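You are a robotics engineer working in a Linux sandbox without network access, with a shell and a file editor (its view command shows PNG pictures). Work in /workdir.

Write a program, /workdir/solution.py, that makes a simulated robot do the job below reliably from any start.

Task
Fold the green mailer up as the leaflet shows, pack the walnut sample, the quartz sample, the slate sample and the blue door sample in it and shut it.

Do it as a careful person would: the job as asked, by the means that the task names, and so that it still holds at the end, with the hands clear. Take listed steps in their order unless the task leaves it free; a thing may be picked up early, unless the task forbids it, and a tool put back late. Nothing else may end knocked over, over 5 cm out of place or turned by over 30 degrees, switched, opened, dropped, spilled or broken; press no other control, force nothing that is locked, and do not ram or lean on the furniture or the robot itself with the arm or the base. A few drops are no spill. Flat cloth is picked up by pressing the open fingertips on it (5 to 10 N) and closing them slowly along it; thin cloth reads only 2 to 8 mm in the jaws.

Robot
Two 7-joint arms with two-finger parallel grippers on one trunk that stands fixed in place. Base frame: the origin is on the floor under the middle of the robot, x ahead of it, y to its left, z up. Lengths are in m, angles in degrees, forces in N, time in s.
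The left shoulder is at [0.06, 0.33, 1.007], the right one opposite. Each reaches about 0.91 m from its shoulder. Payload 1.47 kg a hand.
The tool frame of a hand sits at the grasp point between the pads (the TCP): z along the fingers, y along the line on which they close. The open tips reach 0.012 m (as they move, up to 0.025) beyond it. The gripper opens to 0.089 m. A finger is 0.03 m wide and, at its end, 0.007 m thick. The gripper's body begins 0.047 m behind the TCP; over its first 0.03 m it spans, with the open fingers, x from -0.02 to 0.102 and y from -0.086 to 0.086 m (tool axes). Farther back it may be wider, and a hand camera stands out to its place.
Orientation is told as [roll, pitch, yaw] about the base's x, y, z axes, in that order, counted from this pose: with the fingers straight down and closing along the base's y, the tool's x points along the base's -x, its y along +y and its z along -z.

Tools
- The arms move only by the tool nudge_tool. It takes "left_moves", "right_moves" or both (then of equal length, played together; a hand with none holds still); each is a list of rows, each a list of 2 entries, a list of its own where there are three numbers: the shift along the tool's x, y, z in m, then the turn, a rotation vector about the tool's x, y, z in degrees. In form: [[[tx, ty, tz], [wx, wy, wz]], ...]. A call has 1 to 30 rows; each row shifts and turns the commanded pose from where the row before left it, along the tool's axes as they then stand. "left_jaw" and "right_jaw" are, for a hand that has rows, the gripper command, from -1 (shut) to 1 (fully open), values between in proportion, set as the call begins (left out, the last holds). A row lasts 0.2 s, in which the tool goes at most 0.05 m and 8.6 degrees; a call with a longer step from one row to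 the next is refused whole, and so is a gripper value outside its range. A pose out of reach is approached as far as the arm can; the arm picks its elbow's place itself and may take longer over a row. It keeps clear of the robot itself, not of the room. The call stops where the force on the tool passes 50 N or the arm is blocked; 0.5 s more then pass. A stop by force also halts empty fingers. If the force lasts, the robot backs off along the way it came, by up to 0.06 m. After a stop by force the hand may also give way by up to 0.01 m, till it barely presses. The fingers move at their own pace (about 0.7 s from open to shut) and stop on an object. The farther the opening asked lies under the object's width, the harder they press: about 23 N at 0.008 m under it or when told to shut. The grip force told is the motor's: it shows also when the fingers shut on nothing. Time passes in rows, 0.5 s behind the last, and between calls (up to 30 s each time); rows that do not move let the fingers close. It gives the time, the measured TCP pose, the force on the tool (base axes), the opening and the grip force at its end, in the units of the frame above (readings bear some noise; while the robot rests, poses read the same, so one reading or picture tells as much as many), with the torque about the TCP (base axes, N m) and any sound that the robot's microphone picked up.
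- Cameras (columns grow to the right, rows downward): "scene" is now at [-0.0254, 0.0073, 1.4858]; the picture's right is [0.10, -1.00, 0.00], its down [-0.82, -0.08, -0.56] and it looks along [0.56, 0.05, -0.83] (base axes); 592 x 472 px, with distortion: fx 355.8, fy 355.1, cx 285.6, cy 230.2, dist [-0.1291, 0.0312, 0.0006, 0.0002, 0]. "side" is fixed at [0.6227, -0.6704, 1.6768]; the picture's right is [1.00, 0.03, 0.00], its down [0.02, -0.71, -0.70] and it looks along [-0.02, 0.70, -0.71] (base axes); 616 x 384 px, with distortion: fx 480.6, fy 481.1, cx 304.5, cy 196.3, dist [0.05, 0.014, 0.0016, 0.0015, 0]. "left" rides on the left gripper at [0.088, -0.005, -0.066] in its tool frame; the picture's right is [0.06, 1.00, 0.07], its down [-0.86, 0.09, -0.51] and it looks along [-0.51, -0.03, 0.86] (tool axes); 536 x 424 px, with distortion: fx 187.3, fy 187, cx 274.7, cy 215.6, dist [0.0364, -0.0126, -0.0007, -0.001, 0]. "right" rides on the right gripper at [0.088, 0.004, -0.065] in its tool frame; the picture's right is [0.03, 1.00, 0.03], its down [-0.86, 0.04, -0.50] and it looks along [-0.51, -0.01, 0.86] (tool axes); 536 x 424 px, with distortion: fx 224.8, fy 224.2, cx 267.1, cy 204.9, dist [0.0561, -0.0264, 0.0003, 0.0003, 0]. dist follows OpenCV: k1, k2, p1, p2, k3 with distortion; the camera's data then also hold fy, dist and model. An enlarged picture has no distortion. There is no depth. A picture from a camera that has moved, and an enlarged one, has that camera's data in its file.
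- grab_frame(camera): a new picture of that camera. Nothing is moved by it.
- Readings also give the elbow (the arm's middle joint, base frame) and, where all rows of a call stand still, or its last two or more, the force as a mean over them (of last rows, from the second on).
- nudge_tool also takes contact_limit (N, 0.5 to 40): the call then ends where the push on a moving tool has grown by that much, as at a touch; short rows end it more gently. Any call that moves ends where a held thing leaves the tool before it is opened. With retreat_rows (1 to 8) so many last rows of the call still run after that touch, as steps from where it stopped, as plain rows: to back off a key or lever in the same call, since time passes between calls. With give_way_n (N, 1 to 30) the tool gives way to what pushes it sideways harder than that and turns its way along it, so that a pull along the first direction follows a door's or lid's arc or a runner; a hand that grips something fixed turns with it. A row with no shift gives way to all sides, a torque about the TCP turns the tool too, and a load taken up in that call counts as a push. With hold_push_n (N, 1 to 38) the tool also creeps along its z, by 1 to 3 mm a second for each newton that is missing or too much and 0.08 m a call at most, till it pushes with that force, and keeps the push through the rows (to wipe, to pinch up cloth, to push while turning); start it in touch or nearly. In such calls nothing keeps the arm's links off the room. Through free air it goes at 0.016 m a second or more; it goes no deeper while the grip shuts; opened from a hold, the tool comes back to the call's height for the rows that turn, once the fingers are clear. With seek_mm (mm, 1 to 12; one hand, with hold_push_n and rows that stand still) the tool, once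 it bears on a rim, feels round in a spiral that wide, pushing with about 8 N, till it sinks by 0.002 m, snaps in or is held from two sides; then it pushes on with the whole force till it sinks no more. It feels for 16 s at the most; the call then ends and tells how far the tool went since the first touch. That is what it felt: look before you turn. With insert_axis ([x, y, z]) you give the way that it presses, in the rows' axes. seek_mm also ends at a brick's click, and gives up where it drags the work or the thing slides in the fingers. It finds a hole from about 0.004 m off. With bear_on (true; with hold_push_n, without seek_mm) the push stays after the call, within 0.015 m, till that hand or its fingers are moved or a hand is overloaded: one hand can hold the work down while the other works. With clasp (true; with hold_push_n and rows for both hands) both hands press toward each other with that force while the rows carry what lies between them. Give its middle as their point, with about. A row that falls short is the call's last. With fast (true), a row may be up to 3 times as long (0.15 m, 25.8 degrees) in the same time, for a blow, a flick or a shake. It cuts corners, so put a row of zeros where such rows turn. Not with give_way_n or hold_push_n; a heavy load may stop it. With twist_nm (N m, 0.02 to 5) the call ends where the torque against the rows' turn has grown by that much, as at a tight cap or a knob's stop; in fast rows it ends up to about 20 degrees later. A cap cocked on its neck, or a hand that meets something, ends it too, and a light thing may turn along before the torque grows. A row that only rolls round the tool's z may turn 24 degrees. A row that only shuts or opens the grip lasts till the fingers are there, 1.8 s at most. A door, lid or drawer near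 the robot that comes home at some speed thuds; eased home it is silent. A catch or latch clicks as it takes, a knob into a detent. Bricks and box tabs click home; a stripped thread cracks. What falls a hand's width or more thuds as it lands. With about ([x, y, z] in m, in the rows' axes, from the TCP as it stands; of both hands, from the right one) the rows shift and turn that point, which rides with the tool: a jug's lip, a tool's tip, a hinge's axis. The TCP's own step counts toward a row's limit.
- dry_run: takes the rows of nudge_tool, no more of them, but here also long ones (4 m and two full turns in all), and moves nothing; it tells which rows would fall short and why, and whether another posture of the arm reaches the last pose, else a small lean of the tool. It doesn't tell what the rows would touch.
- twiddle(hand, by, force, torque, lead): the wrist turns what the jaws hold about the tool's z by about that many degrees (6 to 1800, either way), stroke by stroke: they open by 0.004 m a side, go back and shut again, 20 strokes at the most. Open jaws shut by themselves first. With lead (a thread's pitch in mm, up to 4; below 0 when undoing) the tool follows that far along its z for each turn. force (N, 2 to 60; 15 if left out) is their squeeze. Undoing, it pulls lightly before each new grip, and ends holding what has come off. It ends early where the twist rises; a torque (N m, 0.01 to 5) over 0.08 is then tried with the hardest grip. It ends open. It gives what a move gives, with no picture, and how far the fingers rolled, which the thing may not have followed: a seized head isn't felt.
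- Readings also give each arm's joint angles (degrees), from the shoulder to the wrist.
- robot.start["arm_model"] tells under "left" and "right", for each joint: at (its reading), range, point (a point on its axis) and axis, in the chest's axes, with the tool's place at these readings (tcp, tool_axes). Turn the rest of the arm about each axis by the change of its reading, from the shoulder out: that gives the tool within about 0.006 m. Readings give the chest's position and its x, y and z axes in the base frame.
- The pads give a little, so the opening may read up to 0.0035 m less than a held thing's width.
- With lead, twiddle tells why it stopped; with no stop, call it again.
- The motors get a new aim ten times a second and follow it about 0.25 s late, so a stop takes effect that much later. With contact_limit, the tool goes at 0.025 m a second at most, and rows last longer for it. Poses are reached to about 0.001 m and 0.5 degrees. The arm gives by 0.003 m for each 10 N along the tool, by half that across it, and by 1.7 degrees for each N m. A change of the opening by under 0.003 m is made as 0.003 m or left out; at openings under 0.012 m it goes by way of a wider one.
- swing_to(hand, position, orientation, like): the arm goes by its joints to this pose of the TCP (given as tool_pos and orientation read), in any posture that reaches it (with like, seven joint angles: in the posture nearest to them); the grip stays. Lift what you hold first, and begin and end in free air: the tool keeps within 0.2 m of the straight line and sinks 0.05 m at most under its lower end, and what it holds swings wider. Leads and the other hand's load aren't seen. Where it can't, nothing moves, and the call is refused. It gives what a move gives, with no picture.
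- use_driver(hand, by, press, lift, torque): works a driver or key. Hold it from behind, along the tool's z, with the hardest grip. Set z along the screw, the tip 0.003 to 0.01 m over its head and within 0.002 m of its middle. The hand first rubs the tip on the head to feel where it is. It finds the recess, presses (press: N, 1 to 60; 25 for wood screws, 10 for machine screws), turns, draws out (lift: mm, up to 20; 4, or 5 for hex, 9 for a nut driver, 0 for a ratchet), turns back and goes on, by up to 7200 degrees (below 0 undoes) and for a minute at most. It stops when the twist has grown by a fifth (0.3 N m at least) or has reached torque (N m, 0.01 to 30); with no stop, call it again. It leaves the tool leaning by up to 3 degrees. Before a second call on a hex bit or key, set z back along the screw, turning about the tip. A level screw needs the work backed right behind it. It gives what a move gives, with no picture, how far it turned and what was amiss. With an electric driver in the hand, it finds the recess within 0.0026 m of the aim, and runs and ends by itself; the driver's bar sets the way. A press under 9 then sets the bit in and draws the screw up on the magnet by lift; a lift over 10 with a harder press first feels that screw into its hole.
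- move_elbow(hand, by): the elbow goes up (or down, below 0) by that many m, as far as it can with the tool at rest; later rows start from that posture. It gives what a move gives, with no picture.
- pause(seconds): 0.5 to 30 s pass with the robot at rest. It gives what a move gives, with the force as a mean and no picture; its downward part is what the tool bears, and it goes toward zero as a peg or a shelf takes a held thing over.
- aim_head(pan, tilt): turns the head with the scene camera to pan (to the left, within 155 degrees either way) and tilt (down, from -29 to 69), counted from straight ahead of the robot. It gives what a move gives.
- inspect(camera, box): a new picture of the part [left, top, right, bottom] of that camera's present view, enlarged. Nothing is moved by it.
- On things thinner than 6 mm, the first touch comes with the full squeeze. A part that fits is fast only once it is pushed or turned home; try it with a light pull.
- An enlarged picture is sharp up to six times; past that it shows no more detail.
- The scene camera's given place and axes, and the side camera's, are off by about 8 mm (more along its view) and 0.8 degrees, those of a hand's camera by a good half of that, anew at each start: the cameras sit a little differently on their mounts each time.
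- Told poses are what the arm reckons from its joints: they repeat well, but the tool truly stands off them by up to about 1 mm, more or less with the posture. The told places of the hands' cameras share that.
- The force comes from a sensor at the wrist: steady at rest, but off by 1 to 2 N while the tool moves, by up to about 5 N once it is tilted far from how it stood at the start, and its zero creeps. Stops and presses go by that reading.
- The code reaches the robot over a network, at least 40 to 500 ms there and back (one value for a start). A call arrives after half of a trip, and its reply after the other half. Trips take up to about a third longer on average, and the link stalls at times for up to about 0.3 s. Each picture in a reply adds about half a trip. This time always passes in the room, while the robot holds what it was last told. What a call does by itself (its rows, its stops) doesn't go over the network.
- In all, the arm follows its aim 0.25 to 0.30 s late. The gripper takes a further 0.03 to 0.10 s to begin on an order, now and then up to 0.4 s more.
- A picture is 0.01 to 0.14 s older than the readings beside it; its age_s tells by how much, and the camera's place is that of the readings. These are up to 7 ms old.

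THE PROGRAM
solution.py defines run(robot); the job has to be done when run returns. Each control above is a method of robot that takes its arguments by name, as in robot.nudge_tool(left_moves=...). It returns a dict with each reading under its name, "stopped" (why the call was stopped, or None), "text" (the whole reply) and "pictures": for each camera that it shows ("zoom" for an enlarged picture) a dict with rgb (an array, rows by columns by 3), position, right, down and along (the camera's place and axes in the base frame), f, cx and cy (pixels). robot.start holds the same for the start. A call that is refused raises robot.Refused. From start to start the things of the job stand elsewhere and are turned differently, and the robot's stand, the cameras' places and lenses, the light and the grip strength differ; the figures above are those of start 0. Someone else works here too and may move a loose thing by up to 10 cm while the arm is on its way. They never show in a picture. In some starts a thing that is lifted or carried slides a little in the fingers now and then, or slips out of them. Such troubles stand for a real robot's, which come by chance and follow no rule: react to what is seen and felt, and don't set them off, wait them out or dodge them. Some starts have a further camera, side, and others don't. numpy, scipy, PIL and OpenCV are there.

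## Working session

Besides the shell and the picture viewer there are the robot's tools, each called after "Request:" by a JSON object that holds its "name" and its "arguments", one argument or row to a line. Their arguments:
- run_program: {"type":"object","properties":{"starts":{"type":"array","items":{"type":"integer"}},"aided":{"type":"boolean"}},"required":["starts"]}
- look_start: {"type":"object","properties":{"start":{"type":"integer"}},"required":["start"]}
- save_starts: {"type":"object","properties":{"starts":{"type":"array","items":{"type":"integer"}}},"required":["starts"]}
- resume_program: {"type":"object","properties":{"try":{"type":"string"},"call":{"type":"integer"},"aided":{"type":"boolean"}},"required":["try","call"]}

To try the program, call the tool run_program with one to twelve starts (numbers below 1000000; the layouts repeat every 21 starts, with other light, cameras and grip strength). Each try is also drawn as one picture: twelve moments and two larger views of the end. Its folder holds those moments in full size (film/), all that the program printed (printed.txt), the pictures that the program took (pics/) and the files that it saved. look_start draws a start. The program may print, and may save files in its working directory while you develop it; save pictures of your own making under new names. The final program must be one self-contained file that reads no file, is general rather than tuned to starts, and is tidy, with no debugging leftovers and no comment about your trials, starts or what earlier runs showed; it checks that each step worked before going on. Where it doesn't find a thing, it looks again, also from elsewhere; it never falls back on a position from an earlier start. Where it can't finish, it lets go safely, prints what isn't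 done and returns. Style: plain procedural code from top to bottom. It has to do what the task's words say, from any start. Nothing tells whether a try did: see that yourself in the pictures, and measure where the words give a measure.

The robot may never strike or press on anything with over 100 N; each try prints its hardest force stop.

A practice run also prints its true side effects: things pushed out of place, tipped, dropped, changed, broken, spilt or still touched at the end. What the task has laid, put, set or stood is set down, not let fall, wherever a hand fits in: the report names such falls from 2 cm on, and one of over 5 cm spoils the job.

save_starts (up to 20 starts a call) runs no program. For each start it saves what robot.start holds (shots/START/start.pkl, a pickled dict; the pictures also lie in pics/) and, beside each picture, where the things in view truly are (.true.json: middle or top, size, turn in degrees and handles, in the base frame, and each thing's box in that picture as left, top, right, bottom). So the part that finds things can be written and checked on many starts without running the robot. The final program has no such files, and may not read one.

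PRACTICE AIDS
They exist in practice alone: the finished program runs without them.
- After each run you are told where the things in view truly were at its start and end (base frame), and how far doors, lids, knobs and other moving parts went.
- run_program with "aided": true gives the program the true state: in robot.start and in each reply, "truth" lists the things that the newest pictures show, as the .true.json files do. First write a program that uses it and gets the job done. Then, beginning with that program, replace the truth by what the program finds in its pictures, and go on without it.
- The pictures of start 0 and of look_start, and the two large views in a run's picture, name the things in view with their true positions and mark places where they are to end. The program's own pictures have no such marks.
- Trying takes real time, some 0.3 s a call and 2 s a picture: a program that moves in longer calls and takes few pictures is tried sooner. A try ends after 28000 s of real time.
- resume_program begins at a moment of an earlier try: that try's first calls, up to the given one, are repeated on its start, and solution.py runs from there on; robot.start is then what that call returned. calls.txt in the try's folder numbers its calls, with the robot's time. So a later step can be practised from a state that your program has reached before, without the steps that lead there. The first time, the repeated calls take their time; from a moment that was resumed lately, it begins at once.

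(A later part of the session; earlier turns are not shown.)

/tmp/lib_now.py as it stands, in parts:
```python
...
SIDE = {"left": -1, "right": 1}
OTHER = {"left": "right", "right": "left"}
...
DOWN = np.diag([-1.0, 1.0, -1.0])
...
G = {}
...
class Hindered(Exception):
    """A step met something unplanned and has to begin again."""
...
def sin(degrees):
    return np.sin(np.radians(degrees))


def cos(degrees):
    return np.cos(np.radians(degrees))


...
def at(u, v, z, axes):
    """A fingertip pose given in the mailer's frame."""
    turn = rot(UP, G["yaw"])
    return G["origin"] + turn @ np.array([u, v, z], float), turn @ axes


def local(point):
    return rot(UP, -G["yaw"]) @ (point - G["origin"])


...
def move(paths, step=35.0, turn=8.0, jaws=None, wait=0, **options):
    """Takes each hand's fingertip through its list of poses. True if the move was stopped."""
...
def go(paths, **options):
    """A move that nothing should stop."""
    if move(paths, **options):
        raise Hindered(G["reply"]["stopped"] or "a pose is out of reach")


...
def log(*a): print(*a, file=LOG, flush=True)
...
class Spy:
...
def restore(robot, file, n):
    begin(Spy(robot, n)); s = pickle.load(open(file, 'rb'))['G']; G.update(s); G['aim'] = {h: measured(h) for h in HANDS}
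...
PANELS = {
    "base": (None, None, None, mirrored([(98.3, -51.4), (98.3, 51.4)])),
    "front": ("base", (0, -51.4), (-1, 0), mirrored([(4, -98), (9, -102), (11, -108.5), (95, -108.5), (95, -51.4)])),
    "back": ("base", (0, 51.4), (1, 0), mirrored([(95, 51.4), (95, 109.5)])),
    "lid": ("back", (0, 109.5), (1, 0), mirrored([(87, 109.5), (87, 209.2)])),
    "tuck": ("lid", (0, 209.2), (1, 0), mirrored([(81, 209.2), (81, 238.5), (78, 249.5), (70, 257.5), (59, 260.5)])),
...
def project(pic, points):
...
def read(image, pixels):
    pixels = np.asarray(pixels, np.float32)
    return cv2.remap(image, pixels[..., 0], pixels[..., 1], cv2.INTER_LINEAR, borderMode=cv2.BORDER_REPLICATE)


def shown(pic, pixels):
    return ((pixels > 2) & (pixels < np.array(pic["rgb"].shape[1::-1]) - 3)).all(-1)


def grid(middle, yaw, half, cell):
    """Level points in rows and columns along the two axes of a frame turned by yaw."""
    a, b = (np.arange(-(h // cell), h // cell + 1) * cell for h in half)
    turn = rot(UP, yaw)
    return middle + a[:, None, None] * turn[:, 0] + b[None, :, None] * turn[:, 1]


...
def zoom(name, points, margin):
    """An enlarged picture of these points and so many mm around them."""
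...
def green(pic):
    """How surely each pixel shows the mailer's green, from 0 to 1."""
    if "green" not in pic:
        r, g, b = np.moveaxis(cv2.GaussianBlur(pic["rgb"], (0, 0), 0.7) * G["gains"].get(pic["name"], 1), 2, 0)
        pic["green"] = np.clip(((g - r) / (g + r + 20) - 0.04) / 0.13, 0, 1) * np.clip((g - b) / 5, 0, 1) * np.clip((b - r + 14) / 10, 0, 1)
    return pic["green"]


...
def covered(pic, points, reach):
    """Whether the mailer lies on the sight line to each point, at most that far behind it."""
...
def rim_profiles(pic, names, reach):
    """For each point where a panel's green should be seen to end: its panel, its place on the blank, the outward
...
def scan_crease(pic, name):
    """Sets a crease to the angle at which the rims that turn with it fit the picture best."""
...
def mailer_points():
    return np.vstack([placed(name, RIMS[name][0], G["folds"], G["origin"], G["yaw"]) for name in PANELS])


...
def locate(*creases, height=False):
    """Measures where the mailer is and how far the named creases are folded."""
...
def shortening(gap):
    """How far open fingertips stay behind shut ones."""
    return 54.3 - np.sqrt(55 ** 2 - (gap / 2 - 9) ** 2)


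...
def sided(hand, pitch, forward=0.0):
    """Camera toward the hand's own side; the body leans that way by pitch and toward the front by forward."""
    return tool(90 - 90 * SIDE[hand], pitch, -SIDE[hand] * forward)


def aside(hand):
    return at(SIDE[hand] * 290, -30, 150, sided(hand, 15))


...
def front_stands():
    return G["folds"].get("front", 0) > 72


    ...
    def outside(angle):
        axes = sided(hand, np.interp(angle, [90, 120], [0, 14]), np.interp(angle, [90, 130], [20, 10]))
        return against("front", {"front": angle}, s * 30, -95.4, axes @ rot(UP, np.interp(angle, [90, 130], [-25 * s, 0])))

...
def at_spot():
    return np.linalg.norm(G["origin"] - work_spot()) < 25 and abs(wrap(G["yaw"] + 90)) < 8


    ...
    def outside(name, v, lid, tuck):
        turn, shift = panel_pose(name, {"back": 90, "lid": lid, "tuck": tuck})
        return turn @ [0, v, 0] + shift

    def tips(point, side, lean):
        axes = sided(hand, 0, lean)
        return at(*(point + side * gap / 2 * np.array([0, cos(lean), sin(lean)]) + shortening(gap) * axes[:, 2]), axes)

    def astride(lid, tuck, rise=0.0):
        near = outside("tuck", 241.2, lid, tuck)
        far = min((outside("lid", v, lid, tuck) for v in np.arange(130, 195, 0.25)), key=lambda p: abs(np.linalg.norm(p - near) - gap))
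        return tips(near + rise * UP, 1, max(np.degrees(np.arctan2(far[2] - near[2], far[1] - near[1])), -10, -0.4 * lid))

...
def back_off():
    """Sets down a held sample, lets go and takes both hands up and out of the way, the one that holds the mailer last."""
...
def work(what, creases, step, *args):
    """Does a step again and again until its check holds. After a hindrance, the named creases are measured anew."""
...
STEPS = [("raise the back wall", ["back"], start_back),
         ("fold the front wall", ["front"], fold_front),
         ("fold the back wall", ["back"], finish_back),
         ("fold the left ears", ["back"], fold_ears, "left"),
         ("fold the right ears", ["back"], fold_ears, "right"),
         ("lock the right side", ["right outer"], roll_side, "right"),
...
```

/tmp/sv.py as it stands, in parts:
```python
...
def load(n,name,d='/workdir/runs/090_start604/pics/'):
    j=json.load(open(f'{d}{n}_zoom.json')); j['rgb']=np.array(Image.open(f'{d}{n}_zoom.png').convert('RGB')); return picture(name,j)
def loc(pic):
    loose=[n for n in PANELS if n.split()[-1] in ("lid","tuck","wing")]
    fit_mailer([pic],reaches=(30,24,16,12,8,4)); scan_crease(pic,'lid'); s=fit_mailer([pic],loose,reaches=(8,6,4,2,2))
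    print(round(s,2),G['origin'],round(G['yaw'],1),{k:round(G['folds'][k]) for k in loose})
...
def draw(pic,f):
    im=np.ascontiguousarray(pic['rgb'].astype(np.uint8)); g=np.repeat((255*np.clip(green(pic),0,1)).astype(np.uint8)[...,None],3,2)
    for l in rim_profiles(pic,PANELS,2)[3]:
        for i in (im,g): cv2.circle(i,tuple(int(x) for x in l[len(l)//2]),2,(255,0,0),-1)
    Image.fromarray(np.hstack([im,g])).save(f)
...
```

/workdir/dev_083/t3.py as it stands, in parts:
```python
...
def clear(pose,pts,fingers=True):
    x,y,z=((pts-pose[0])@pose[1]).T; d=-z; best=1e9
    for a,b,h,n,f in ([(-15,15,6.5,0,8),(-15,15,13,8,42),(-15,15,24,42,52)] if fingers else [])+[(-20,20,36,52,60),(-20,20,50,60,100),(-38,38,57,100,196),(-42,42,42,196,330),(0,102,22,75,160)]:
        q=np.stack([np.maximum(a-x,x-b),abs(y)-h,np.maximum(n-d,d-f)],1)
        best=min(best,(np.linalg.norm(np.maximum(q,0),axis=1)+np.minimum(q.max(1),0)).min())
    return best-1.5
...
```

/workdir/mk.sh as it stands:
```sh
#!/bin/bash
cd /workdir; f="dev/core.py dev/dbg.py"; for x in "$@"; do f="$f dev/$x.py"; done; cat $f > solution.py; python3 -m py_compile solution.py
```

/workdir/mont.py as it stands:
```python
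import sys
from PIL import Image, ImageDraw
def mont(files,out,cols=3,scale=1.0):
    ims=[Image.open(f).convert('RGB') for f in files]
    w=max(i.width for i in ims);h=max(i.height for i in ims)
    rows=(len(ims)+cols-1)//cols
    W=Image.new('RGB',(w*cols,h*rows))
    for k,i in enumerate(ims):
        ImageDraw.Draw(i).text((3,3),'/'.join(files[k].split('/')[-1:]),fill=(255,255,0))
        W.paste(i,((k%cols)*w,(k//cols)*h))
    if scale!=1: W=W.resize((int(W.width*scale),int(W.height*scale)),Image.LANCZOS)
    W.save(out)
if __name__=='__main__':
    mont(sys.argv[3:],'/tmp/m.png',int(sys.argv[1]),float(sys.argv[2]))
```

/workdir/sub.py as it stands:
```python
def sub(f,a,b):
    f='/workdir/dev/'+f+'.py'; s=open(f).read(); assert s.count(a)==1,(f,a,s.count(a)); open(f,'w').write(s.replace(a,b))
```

View /tmp/m.png

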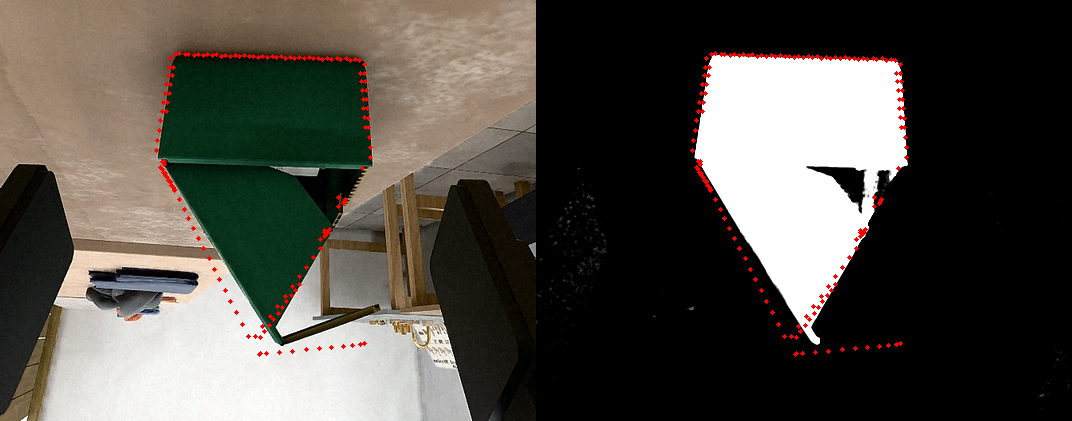

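```bash
cd /workdir && cat > /tmp/sv2.py <<'E'
from sv import *
def area(pic):
    points = np.array([at(0, v, z, DOWN)[0] for v in range(-70, 70, 3) for z in range(50, 180, 2)])
    level = read(green(pic), project(pic, points[None]))[0] - 0.5
    moving=[n for n in PANELS if n.split()[-1] in ("lid","tuck","wing")]
    A={};R={}
    for a in range(0,93,2):
        G['folds']['lid']=a; A[a]=level@covered(pic,points,1000); R[a]=(rim_profiles(pic,moving,2)[4].max(1)-0.3).sum()
    return A,R
def best(S): return max(S,key=S.get)
def show(tag,pic,true):
    A,R=area(pic); C={a:A[a]/10+R[a] for a in A}
    m=lambda S: round(max(S[a] for a in S if abs(a-true)<=8)-max(S[a] for a in S if abs(a-true)>14))
    print(tag,pic['name'][0],round(true),'area',best(A),m(A),'rim',best(R),m(R),'both',best(C),m(C),flush=True)
    return m(A)
G.update(pickle.load(open('/workdir/runs/092_start604/0399_state.pkl','rb'))['G'])
loc(load(473,'scene')); loc(load(475,'scene')); show('604a',load(476,'right'),40)
k=0
for f in sorted(glob.glob('/workdir/runs/0[5-9]*/log.txt')):
    if f[14:17]<'055': continue
    for l in open(f):
        w=l.split()
        if w[1:3]==['locate','1.00'] and 'lid:' in l:
            try: d=pickle.load(open(f[:-7]+f'{int(w[0][1:]):04d}_locate.pkl','rb'))
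            except Exception: continue
            G.clear(); G['gains']={}; G.update(d['G']); p=d['pics'][0]; p['rgb']=p['rgb'].astype(np.float32)
            if p['name']=='scene' or 'lid' not in d['truth']: continue
            if show(f[14:-8]+w[0],p,d['truth']['lid']['now'])<15 and k<6: draw(p,f'/tmp/bad{k}.png'); k+=1
E
cd /tmp && rm -f bad*.png && timeout 560 python3 sv2.py | awk '{printf "%s%s", $0, (NR%2? " | ":"\n")}'
```

```text
0.94 [527.2 -13.8 731.3] -89.4 {'lid': 40, 'tuck': 63, 'left wing': 93, 'right wing': 88} | 0.93 [527.1 -13.8 731.3] -89.4 {'lid': 40, 'tuck': 64, 'left wing': 93, 'right wing': 87}
604a r 40 area 42 58 rim 88 -7 both 40 7 | 055_start11#455 r 92 area 88 6 rim 88 23 both 88 32
055_start13#479 l 92 area 0 -154 rim 90 42 both 90 37 | 055_start7#450 r 92 area 92 88 rim 90 22 both 90 44
058_start14#435 l 92 area 4 -181 rim 90 32 both 90 29 | 058_start15#449 l 92 area 88 73 rim 90 10 both 90 24
058_start16#467 r 92 area 90 94 rim 90 20 both 90 44 | 058_start4#497 r 92 area 90 91 rim 90 18 both 90 40
058_start5#408 l 92 area 90 94 rim 90 18 both 90 38 | 058_start8#467 r 92 area 90 90 rim 90 44 both 90 64
058_start9#433 l 92 area 0 -99 rim 88 20 both 88 15 | 059_start17#451 r 92 area 90 101 rim 90 21 both 90 45
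059_start19#451 l 92 area 4 -320 rim 90 45 both 90 21 | 059_start20#438 r 92 area 90 92 rim 88 16 both 88 35
059_start21#444 l 92 area 90 81 rim 88 23 both 88 36 | 059_start22#440 l 92 area 92 98 rim 90 27 both 90 51
059_start23#426 l 92 area 12 -99 rim 90 28 both 90 22 | 059_start27#435 l 92 area 8 -343 rim 90 36 both 90 10
059_start33#436 l 92 area 10 -197 rim 90 13 both 90 2 | 061_start24#546 r 92 area 90 100 rim 90 18 both 90 42
061_start26#482 l 92 area 2 -261 rim 90 27 both 90 8 | 061_start28#536 r 92 area 90 101 rim 90 33 both 90 59
061_start31#527 r 92 area 90 91 rim 90 16 both 90 37 | 061_start32#538 l 92 area 90 94 rim 90 12 both 90 31
061_start34#514 l 92 area 90 69 rim 90 18 both 90 32 | 061_start36#505 l 92 area 0 -209 rim 90 28 both 90 13
069_start200#588 l 92 area 6 -282 rim 90 30 both 90 9 | 069_start201#607 l 92 area 8 -208 rim 90 2 both 8 -12
069_start203#554 l 92 area 18 -190 rim 90 23 both 90 8 | 069_start204#640 l 92 area 90 36 rim 90 21 both 90 33
069_start205#541 r 92 area 90 98 rim 90 26 both 90 52 | 069_start206#587 l 92 area 0 -68 rim 90 39 both 90 46
069_start207#534 r 92 area 90 87 rim 88 25 both 88 44 | 073_start309#41 l 92 area 90 75 rim 48 -8 both 92 3
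073_start309#44 l 92 area 90 79 rim 44 -9 both 92 4 | 073_start309#71 l 92 area 90 83 rim 46 -9 both 92 4
073_start309#74 l 92 area 90 82 rim 46 -9 both 92 3 | 073_start309#101 l 92 area 90 81 rim 46 -9 both 92 3
073_start309#104 l 92 area 90 81 rim 46 -9 both 92 4 | 073_start309#131 l 92 area 90 79 rim 46 -8 both 92 4
073_start309#134 l 92 area 90 79 rim 46 -8 both 92 3 | 073_start309#161 l 92 area 90 79 rim 44 -11 both 92 2
075_start309#73 l 51 area 54 40 rim 44 8 both 44 13 | 075_start309#76 l 51 area 54 37 rim 90 -6 both 42 -1
075_start309#85 l 52 area 52 41 rim 90 -6 both 90 -1 | 075_start309#88 l 52 area 52 35 rim 90 -1 both 44 4
075_start309#97 l 52 area 54 40 rim 44 -1 both 44 6 | 075_start309#124 l 52 area 52 20 rim 42 3 both 42 5
077_start309#87 l 51 area 50 1 rim 52 1 both 52 12 | 077_start309#123 l 84 area 86 95 rim 86 53 both 86 65
077_start309#126 l 84 area 86 107 rim 84 62 both 84 77 | 077_start309#135 l 84 area 86 99 rim 86 58 both 86 71
077_start309#138 l 84 area 86 105 rim 86 59 both 86 72 | 077_start309#147 l 84 area 86 100 rim 86 60 both 86 73
077_start309#150 l 84 area 86 101 rim 86 57 both 86 69 | 077_start309#159 l 84 area 86 99 rim 86 60 both 86 73
077_start309#162 l 84 area 86 106 rim 86 60 both 86 75 | 077_start309#171 l 84 area 86 108 rim 86 61 both 86 76
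078_start309#87 l 51 area 30 -2 rim 52 2 both 52 12 | 078_start309#124 l 83 area 86 96 rim 86 50 both 86 62
079_start303#447 l 92 area 0 -103 rim 90 43 both 90 47 | 079_start309#450 l 92 area 90 83 rim 88 19 both 88 30
079_start400#448 l 92 area 90 89 rim 90 64 both 90 83 | 079_start401#426 l 92 area 90 86 rim 90 43 both 90 57
079_start402#420 r 92 area 90 92 rim 88 39 both 88 61 | 079_start403#431 r 92 area 90 101 rim 90 26 both 90 49
079_start404#425 l 92 area 2 -155 rim 90 38 both 90 41 | 079_start407#462 r 92 area 90 88 rim 88 28 both 88 46
079_start408#437 l 92 area 0 -126 rim 90 40 both 90 42 | 079_start409#440 r 92 area 90 93 rim 88 40 both 88 59
082_start405#480 l 92 area 90 92 rim 90 22 both 90 41 | 082_start406#455 r 92 area 90 103 rim 90 52 both 90 77
082_start500#528 l 92 area 90 17 rim 90 67 both 90 73 | 082_start501#477 r 92 area 90 99 rim 90 40 both 90 62
082_start502#447 l 92 area 0 -100 rim 90 37 both 90 40 | 082_start503#450 r 92 area 90 103 rim 90 70 both 90 88
082_start504#481 l 92 area 0 -103 rim 90 47 both 90 38 | 082_start505#487 l 92 area 0 -61 rim 90 65 both 90 69
082_start506#430 l 92 area 10 -140 rim 90 25 both 90 22 | 082_start507#420 r 92 area 90 100 rim 88 36 both 88 58
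082_start508#464 r 92 area 90 95 rim 90 32 both 90 54 | 082_start509#438 l 92 area 90 94 rim 90 30 both 90 49
087_start527#430 l 92 area 24 -51 rim 90 26 both 90 27 | 087_start528#420 r 92 area 90 94 rim 90 33 both 90 54
087_start533#501 r 92 area 90 98 rim 90 27 both 90 48 | 087_start538#484 l 92 area 90 91 rim 90 23 both 90 41
087_start540#449 l 92 area 0 -84 rim 90 39 both 90 46 | 087_start541#429 r 92 area 90 91 rim 90 24 both 90 44
087_start543#469 r 92 area 90 90 rim 90 35 both 90 54 | 087_start546#488 l 92 area 0 -199 rim 90 23 both 90 5
087_start547#439 l 92 area 0 -113 rim 90 48 both 90 54 | 087_start548#430 l 92 area 90 28 rim 90 66 both 90 76
087_start549#449 r 92 area 90 97 rim 88 35 both 88 57 | 087_start559#504 l 92 area 90 12 rim 88 36 both 88 46
092_start604#429 r 69 area 72 51 rim 70 13 both 70 20 | 092_start604#465 r 92 area 90 74 rim 88 20 both 88 36
```

```bash
cd /tmp && cat > sv3.py <<'E'
from sv import *
for i,f in enumerate(['073_start309/0041','075_start309/0076','075_start309/0124','087_start546/0488']):
    d=pickle.load(open(f'/workdir/runs/{f}_locate.pkl','rb')); G.clear(); G['gains']={}; G.update(d['G']); p=d['pics'][0]; p['rgb']=p['rgb'].astype(np.float32)
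    print(f,local(p['place']),local(G['aim']['left'][0]),G['aim']['left'][1][:,2]*100); G['folds']['lid']=d['truth']['lid']['now']; draw(p,f'/tmp/v{i}.png')
E
python3 sv3.py; cd /workdir; python3 mont.py 2 0.6 /tmp/v[0-3].png
```

```text
073_start309/0041 [-328.2   -9.3  132.6] [-210.2   -2.6  100. ] [ -1.4 -50.  -86.6]
075_start309/0076 [-329.5   -6.   133.3] [-210.2    0.1  100. ] [ -0.9 -50.  -86.6]
075_start309/0124 [-328.   -13.   135.1] [-209.6   -5.4  100. ] [ -1.7 -50.  -86.6]
087_start546/0488 [-332.7    1.6  133.2] [-210.7   -2.   100. ] [  1.2 -50.  -86.6]
```

View /tmp/m.png

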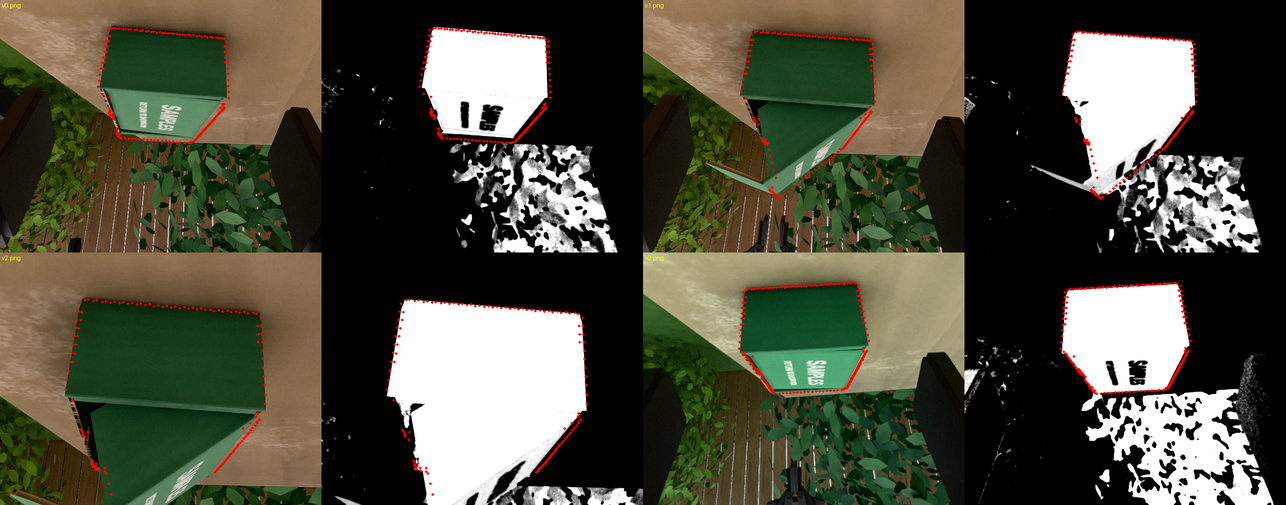

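```bash
cd /workdir && cp -r dev dev_090 && python3 - <<'E'
from sub import sub
sub('fold','''    """Measures how far the lid is shut. The head can't tell half shut from shut, so a hand looks from the side."""
    go({hand: at(SIDE[hand] * 210, 0, 100, sided(hand, 30))}, jaws={hand: 89}, wait=10)
    note("check", hand)
    locate("lid")
    pic = zoom(hand, mailer_points(), 30)
    scan_crease(pic, "lid")
    note("locate", pic, 1.0, ["lid"])
''','''    """Measures the lid by how much of the table it hides. The head can't tell half shut from shut, so a hand looks from the side."""
    go({hand: at(SIDE[hand] * 180, 0, 210, sided(hand, 15))}, jaws={hand: 89}, wait=10)
    locate("lid")
    pic, scores = zoom(hand, mailer_points(), 90), {}
    points = grid(at(-SIDE[hand] * 220, 0, 0, DOWN)[0], G["yaw"], (280, 140), 4).reshape(-1, 3)
    pixels = project(pic, points[None])
    hidden = ((read(green(pic), pixels) - 0.5) * shown(pic, pixels))[0]
    for lid in range(0, 93, 2):
        for tuck in (64, 95):
            G["folds"].update(lid=lid, tuck=tuck)
            scores[lid, tuck] = hidden @ covered(pic, points, 5)
    G["folds"]["lid"], G["folds"]["tuck"] = max(scores, key=scores.get)
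    note("locate", pic, 1.0, ["lid", "tuck"])
    log("   area", *[round(max(scores[a, 64], scores[a, 95]) - max(scores.values())) for a in (0, 10, 20, 30, 40, 50, 60, 70, 76, 82, 86, 90)])
''')
sub('fold','''    def tips(point, side, lean):
        axes = sided(hand, 0, lean)
        return at(*(point + side * gap / 2 * np.array([0, cos(lean), sin(lean)]) + shortening(gap) * axes[:, 2]), axes)
''','''    def tips(point, side, lean, width=gap):
        axes = sided(hand, 0, lean)
        return at(*(point + side * width / 2 * np.array([0, cos(lean), sin(lean)]) + shortening(width) * axes[:, 2]), axes)
''')
sub('fold','''    closing = (70, 14), (77, 9), (84, 3), (90, -2), (93, -2)
''','''    # Once the tuck is inside, the jaws widen, so that the lid can't wedge between them.
    closing = (70, 14, gap), (77, 9, gap), (81, 6, gap + 5), (85, 3, gap + 10), (90, -2, gap + 14), (93, -2, gap + 14)
''')
sub('fold','''        path = [(astride(max(lid, min(first, 54)), tuck + 6 * slack), 12) for lid, tuck in folding]
        for pose, most in path + [(tips(outside("lid", 164, lid, 0), -1, lean), 20) for lid, lean in closing]:
            if move({hand: pose}, step=8):
''','''        path = [(astride(max(lid, min(first, 54)), tuck + 6 * slack), gap, 12) for lid, tuck in folding]
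        path += [(tips(outside("lid", 164, lid, 0), -1, lean, width), width, 20) for lid, lean, width in closing]
        for pose, width, most in path:
            if move({hand: pose}, step=8, jaws={hand: width}):
''')
sub('fold','''    if G["folds"]["lid"] > 30:
        view_lid(hand)''','''    if lid_overhangs():
        view_lid(hand)''')
sub('fold','''def view_lid(''','''def lid_overhangs():
    return G["folds"].get("tuck", 0) > 50 and G["folds"]["lid"] > 15


def view_lid(''')
sub('main','''if front_stands() and not at_spot():''','''if front_stands() and not lid_overhangs() and not at_spot():''')
E
cat > dev/z8.py <<'E'

DV, STOP = 0, None
_note = note
count = [0]
def note(tag, *a):
    global STOP
    _note(tag, *a)
    if tag == "lid":
        count[0] += 1
        if STOP and count[0] == STOP[0]:
            count[0] = 0; STOP = STOP[1:]
            raise Hindered("test")
_view = view_lid
def view_lid(hand):
    go({hand: at(SIDE[hand] * 250, 0, 210, sided(hand, 15))})
    _view(OTHER[hand]); go({OTHER[hand]: aside(OTHER[hand])}); _view(hand)
def run(robot):
    try:
        restore(robot, '/workdir/runs/092_start604/0399_state.pkl', 398)
        locate()
        G["origin"] = at(0, DV, 0, DOWN)[0]
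        work(*STEPS[11])
    except Exception:
        log(traceback.format_exc())
    back_off()
E
./mk.sh model see prep fold main z8
```

```text
(no output)
```

Request:
{"name": "resume_program", "arguments": {
  "try": "090_start604",
  "call": 398,
  "aided": true
}}

```text
start 604: the program ran to its end; ended at 1018 s after 42 calls; force stops 0; side effects: none; picture: runs/093_start604/film.png
truly, at the start (base frame, m): green mailer middle [0.553, -0.045, 0.732], turned -48.0 degrees; walnut sample middle [0.505, -0.335, 0.739], turned 152.0 degrees; green mailer inside top [0.556, -0.043, 0.734], turned -48.0 degrees; quartz sample middle [0.369, -0.394, 0.739], turned -100.0 degrees; slate sample middle [0.537, 0.306, 0.739], turned 90.0 degrees; blue door sample middle [0.789, 0.205, 0.739], turned 70.0 degrees; green mailer left inner wall middle [0.425, 0.097, 0.732], turned to -0.0 degrees (shut 90.0, open 0.0); green mailer left wall top middle [0.446, 0.073, 0.732], turned to -0.0 degrees (shut 90.0, open 0.0); green mailer left outer wall middle [0.468, 0.049, 0.732], turned to -0.0 degrees (shut 90.0, open 0.0); green mailer left back ear middle [0.533, 0.095, 0.732], turned to 0.0 degrees (shut 90.0, open 0.0); green mailer front wall middle [0.494, -0.099, 0.732], turned to 0.0 degrees (shut 90.0, open 0.0); green mailer right front ear middle [0.573, -0.185, 0.732], turned to -0.0 degrees (shut 90.0, open 0.0); green mailer left lid wing middle [0.599, 0.142, 0.732], turned to 0.0 degrees (shut 90.0, open 0.0); green mailer left front ear middle [0.416, -0.011, 0.732], turned to -0.0 degrees (shut 90.0, open 0.0); green mailer right outer wall middle [0.639, -0.14, 0.732], turned to -0.0 degrees (shut 90.0, open 0.0);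 green mailer back wall middle [0.613, 0.009, 0.732], turned to -0.0 degrees (shut 90.0, open 0.0)
truly, at the end (base frame, m): green mailer middle [0.525, -0.016, 0.732], turned -90.0 degrees; walnut sample middle [0.55, 0.018, 0.742], turned -90.0 degrees; green mailer inside top [0.529, -0.016, 0.734], turned -90.0 degrees; quartz sample middle [0.505, 0.019, 0.742], turned 90.0 degrees; slate sample middle [0.551, -0.053, 0.742], turned -90.0 degrees; blue door sample middle [0.505, -0.054, 0.742], turned -90.0 degrees
truly, parts that move: green mailer left inner wall turns from 90 (shut) to 0 (open) degrees: -0 at the start, -0 to 85.3 on the way, 85.3 at the end; green mailer left wall top turns from 90 (shut) to 0 (open) degrees: -0 at the start, -0 to 94 on the way, 94 at the end; green mailer left outer wall turns from 90 (shut) to 0 (open) degrees: -0 at the start, -0 to 89.5 on the way, 89.5 at the end; green mailer left back ear turns from 90 (shut) to 0 (open) degrees: 0 at the start, 0 to 0 on the way, 0 at the end; green mailer front wall turns from 90 (shut) to 0 (open) degrees: 0 at the start, 0 to 90 on the way, 89.2 at the end; green mailer right front ear turns from 90 (shut) to 0 (open) degrees: -0 at the start, -0 to 89.4 on the way, 89.4 at the end; green mailer left lid wing turns from 90 (shut) to 0 (open) degrees: 0 at the start, 0 to 92.7 on the way, 92.6 at the end; green mailer left front ear turns from 90 (shut) to 0 (open) degrees: -0 at the start, -0 to 89.4 on the way, 89.4 at the end
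```

```bash
cd /workdir && cut -c1-150 runs/093*/log.txt | sed 's/ e [^ ]*//; s/Lwg=[0-9]* //' | head -50
```

```text
#399 locate 0.95 527,-17,731 -89.7 Rwg=88 |-1.0,-0.3,-0.8,0.0
== shut the lid 399 950.9
#402 lid r -0.6,44.7,170.4 F -0.8,0.4,1.5 w45.6 Rwg=88 T=73 |-1.0,-0.3,-0.8,-0.3
#403 lid r -0.8,38.1,157.6 F -0.6,0.1,2.6 w45.6 lid=3 Rwg=88 T=89 |-1.0,-0.3,-0.8,-0.3
#404 lid r -0.5,27.0,146.2 F -1.4,0.7,3.0 w45.6 lid=8 Rwg=88 T=98 |-1.0,-0.3,-0.8,-0.3
#405 lid r -0.2,16.2,135.4 F -0.3,0.8,2.9 w45.6 lid=14 Rwg=88 T=104 |-1.0,-0.3,-0.8,-0.3
#406 lid r 0.6,8.3,123.5 F 0.1,2.3,2.8 w46.5 lid=15 Rwg=88 T=112 |-0.7,-2.3,-0.8,0.2
#407 lid r -0.2,2.1,116.7 F 0.7,1.0,7.1 w46.5 lid=22 Rwg=88 T=113 |-0.7,-2.6,-0.8,0.2
#408 lid r -0.4,-3.3,107.9 F 1.0,0.3,7.7 w46.8 lid=29 Rwg=88 T=116 |-0.7,-2.6,-0.8,0.2
#409 lid r -0.7,-7.3,99.3 F 0.1,0.1,6.6 w46.5 lid=37 Rwg=88 T=119 |-0.7,-2.6,-0.8,0.2
#410 lid r -0.8,-11.3,91.0 F -1.5,-0.1,5.7 w46.5 lid=44 Rwg=88 T=120 |-0.7,-2.6,-0.8,0.2
#411 lid r -0.9,-13.7,85.2 F 0.6,-0.2,6.2 w46.5 lid=50 Rwg=88 T=121 |-0.7,-2.6,-0.8,0.2
#412 lid r -0.7,-16.5,78.1 F -0.9,2.2,3.5 w46.5 lid=57 Rwg=88 T=120 |-0.7,-2.6,-0.8,0.2
#413 lid r -0.6,-19.3,76.1 F 1.6,-2.2,8.3 w46.5 lid=61 Rwg=88 T=116 |-0.7,-2.6,-0.8,0.2
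#414 lid r -0.8,-22.5,71.7 F 1.2,-3.1,9.1 w46.8 lid=69 Rwg=88 T=112 |-1.0,-2.3,-0.8,-0.3
#415 lid r -0.9,-26.0,66.7 F -1.1,0.3,4.9 w50.8 lid=76 Rwg=89 T=101 |-1.0,-2.3,-0.8,-0.3
#416 lid r -0.7,-29.0,62.4 F -1.1,-0.2,3.8 w54.9 lid=82 Rwg=89 T=97 |-1.0,-2.3,-0.8,-0.3
#417 lid r -1.0,-30.7,60.3 F -0.1,0.7,4.7 w59.2 lid=86 Rwg=89 T=94 |-1.0,-2.3,-0.8,-0.3
#418 lid r -0.8,-31.5,57.2 F -1.2,0.4,4.0 w59.2 lid=90 Rwg=89 T=90 |-1.0,-2.3,-0.8,-0.3
#421 home r 0.2,-36.1,56.8 F 0.8,-0.1,4.4 lid=92 Rwg=89 T=88 |-1.0,-2.3,-0.8,-0.3
#427 locate 0.89 525,-16,731 -89.7 lid:42 lid=92 Rwg=89 |0.3,-0.0,-0.8,-0.0
#428 locate 1.00 525,-16,731 -89.7 lid:88 T:95 lid=92 Rwg=89 |0.3,-0.0,-0.8,-0.0
   area -1236 -1090 -1020 -923 -736 -542 -352 -154 -96 -39 -6 0
#431 locate 0.89 525,-17,731 -89.6 lid:42 Rwg=89 |-0.9,0.0,-0.8,-0.1
#432 locate 1.00 525,-17,731 -89.6 lid:88 T:95 lid=92 Rwg=89 |-0.9,0.0,-0.8,-0.1
   area -1319 -1136 -960 -835 -671 -509 -324 -146 -80 -27 -2 0
```

```bash
cd /workdir && ls && cat fin mk.sh rs && wc -l dev/*.py && diff -r dev dev_090 | head -200
```

```text
__pycache__
dev
dev_046
dev_059
dev_061
dev_070
dev_083
dev_090
fin
final_083.py
final_090.py
last.sh
lg
mk.sh
mont.py
pics
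rs
runs
shots
sm
solution.py
start0
sub.py
summ.py
#!/usr/bin/env python3
# fin: builds the final solution.py
import re,os,ast
os.chdir('/workdir')
src=open('dev/head.py').read()+''.join(open(f'dev/{n}.py').read() for n in 'core model see prep fold main'.split())
src='\n'.join(l for l in src.split('\n') if not re.match(r'\s*(note|log|keep|J)\(',l))
src=re.sub(r'\n{4,}','\n\n\n',src)
open('solution.py','w').write(src)
tree=ast.parse(src)
import builtins,symtable
top=symtable.symtable(src,'s','exec'); defined={s.get_name() for s in top.get_symbols() if s.is_assigned() or s.is_imported()}
used=set()
def walk(t):
    for s in t.get_symbols():
        if s.is_referenced() and (s.is_global() or t is top): used.add(s.get_name())
    for c in t.get_children(): walk(c)
walk(top)
print('undefined',used-defined-set(dir(builtins)),'unused',defined-used)
for f in ast.walk(tree):
    if isinstance(f,ast.FunctionDef):
        st={n.id for n in ast.walk(f) if isinstance(n,ast.Name) and isinstance(n.ctx,ast.Store)}|{a.arg for a in f.args.args}
        ld={n.id for n in ast.walk(f) if isinstance(n,ast.Name) and isinstance(n.ctx,ast.Load)}
        if st-ld-{'_'}: print('unused local',f.name,st-ld-{'_'})
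print(len(src.split('\n')),'lines; longest',max(map(len,src.split('\n'))))
#!/bin/bash
cd /workdir; f="dev/core.py dev/dbg.py"; for x in "$@"; do f="$f dev/$x.py"; done; cat $f > solution.py; python3 -m py_compile solution.py
#!/usr/bin/env python3
# rs N RUN [RUN..] -> solution.py for resumes at any "==" line of these runs, N steps on;  rs -> full run
import sys,os,glob
os.chdir('/workdir'); os.system('./mk.sh model see prep fold main drv')
if len(sys.argv)>1:
    T={}
    for r in sys.argv[2:]:
        for d in glob.glob(f'/workdir/runs/{r}*'):
            for l in open(d+'/log.txt'):
                if l.startswith('=='):
                    w=l.split(); T[float(w[-1])]=(f'{d}/{int(w[-2]):04d}_state.pkl',int(w[-2]),' '.join(w[1:-2]),int(sys.argv[1]))
    open('solution.py','a').write(f'RESUME = {T!r}\n')
    16 dev/cam.py
   134 dev/core.py
    76 dev/dbg.py
    17 dev/drv.py
    33 dev/e1.py
    14 dev/e2.py
    32 dev/e3.py
    18 dev/e4.py
    23 dev/e5.py
   545 dev/fold.py
    25 dev/geo.py
     6 dev/head.py
    19 dev/inject.py
    21 dev/inject2.py
   166 dev/job.py
   115 dev/lib0.py
    74 dev/main.py
    74 dev/model.py
    35 dev/off.py
   522 dev/prep.py
    15 dev/rect.py
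   325 dev/see.py
    13 dev/survey.py
    17 dev/t1.py
    29 dev/t2.py
    22 dev/t3.py
    14 dev/t4.py
    43 dev/x1.py
    17 dev/x10.py
    18 dev/x10e.py
    17 dev/x11.py
     5 dev/x12.py
     9 dev/x13.py
    10 dev/x14.py
     8 dev/x15.py
    37 dev/x16.py
    31 dev/x17.py
    27 dev/x2.py
    33 dev/x3.py
    22 dev/x4.py
    31 dev/x5.py
    55 dev/x6.py
    24 dev/x7.py
    27 dev/x8.py
    25 dev/x9.py
     5 dev/y1.py
    29 dev/z1.py
    17 dev/z2.py
     4 dev/z3.py
    21 dev/z4.py
    27 dev/z5.py
    14 dev/z6.py
     5 dev/z7.py
    25 dev/z8.py
  2986 total
diff -r dev/fold.py dev_090/fold.py
471,474d470
< def lid_overhangs():
<     return G["folds"].get("tuck", 0) > 50 and G["folds"]["lid"] > 15
< 
< 
476,477c472,474
<     """Measures the lid by how much of the table it hides. The head can't tell half shut from shut, so a hand looks from the side."""
<     go({hand: at(SIDE[hand] * 180, 0, 210, sided(hand, 15))}, jaws={hand: 89}, wait=10)
---
>     """Measures how far the lid is shut. The head can't tell half shut from shut, so a hand looks from the side."""
>     go({hand: at(SIDE[hand] * 210, 0, 100, sided(hand, 30))}, jaws={hand: 89}, wait=10)
>     note("check", hand)
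479,489c476,478
<     pic, scores = zoom(hand, mailer_points(), 90), {}
<     points = grid(at(-SIDE[hand] * 220, 0, 0, DOWN)[0], G["yaw"], (280, 140), 4).reshape(-1, 3)
<     pixels = project(pic, points[None])
<     hidden = ((read(green(pic), pixels) - 0.5) * shown(pic, pixels))[0]
<     for lid in range(0, 93, 2):
<         for tuck in (64, 95):
<             G["folds"].update(lid=lid, tuck=tuck)
<             scores[lid, tuck] = hidden @ covered(pic, points, 5)
<     G["folds"]["lid"], G["folds"]["tuck"] = max(scores, key=scores.get)
<     note("locate", pic, 1.0, ["lid", "tuck"])
<     log("   area", *[round(max(scores[a, 64], scores[a, 95]) - max(scores.values())) for a in (0, 10, 20, 30, 40, 50, 60, 70, 76, 82, 86, 90)])
---
>     pic = zoom(hand, mailer_points(), 30)
>     scan_crease(pic, "lid")
>     note("locate", pic, 1.0, ["lid"])
500c489
<     def tips(point, side, lean, width=gap):
---
>     def tips(point, side, lean):
502c491
<         return at(*(point + side * width / 2 * np.array([0, cos(lean), sin(lean)]) + shortening(width) * axes[:, 2]), axes)
---
>         return at(*(point + side * gap / 2 * np.array([0, cos(lean), sin(lean)]) + shortening(gap) * axes[:, 2]), axes)
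510,512c499,500
<     # Once the tuck is inside, the jaws widen, so that the lid can't wedge between them.
<     closing = (70, 14, gap), (77, 9, gap), (81, 6, gap + 5), (85, 3, gap + 10), (90, -2, gap + 14), (93, -2, gap + 14)
<     if lid_overhangs():
---
>     closing = (70, 14), (77, 9), (84, 3), (90, -2), (93, -2)
>     if G["folds"]["lid"] > 30:
524,527c512,514
<         path = [(astride(max(lid, min(first, 54)), tuck + 6 * slack), gap, 12) for lid, tuck in folding]
<         path += [(tips(outside("lid", 164, lid, 0), -1, lean, width), width, 20) for lid, lean, width in closing]
<         for pose, width, most in path:
<             if move({hand: pose}, step=8, jaws={hand: width}):
---
>         path = [(astride(max(lid, min(first, 54)), tuck + 6 * slack), 12) for lid, tuck in folding]
>         for pose, most in path + [(tips(outside("lid", 164, lid, 0), -1, lean), 20) for lid, lean in closing]:
>             if move({hand: pose}, step=8):
diff -r dev/main.py dev_090/main.py
34c34
<             if front_stands() and not lid_overhangs() and not at_spot():
---
>             if front_stands() and not at_spot():
diff -r dev/z8.py dev_090/z8.py
2,16d1
< DV, STOP = 0, None
< _note = note
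< count = [0]
< def note(tag, *a):
<     global STOP
<     _note(tag, *a)
<     if tag == "lid":
<         count[0] += 1
<         if STOP and count[0] == STOP[0]:
<             count[0] = 0; STOP = STOP[1:]
<             raise Hindered("test")
< _view = view_lid
< def view_lid(hand):
<     go({hand: at(SIDE[hand] * 250, 0, 210, sided(hand, 15))})
<     _view(OTHER[hand]); go({OTHER[hand]: aside(OTHER[hand])}); _view(hand)
19,21c4,7
<         restore(robot, '/workdir/runs/092_start604/0399_state.pkl', 398)
<         locate()
<         G["origin"] = at(0, DV, 0, DOWN)[0]
---
>         restore(robot, '/workdir/runs/091_start604/0104_state.pkl', 398)
>         T = pickle.load(open('/workdir/runs/087_start541/0401_state.pkl', 'rb'))['G']
>         G['folds'] = T['folds']; G['packed'] = T['packed']; G['origin'] = folding_spot(); G['yaw'] = -91.0
>         locate("lid", "tuck", "right wing")
```

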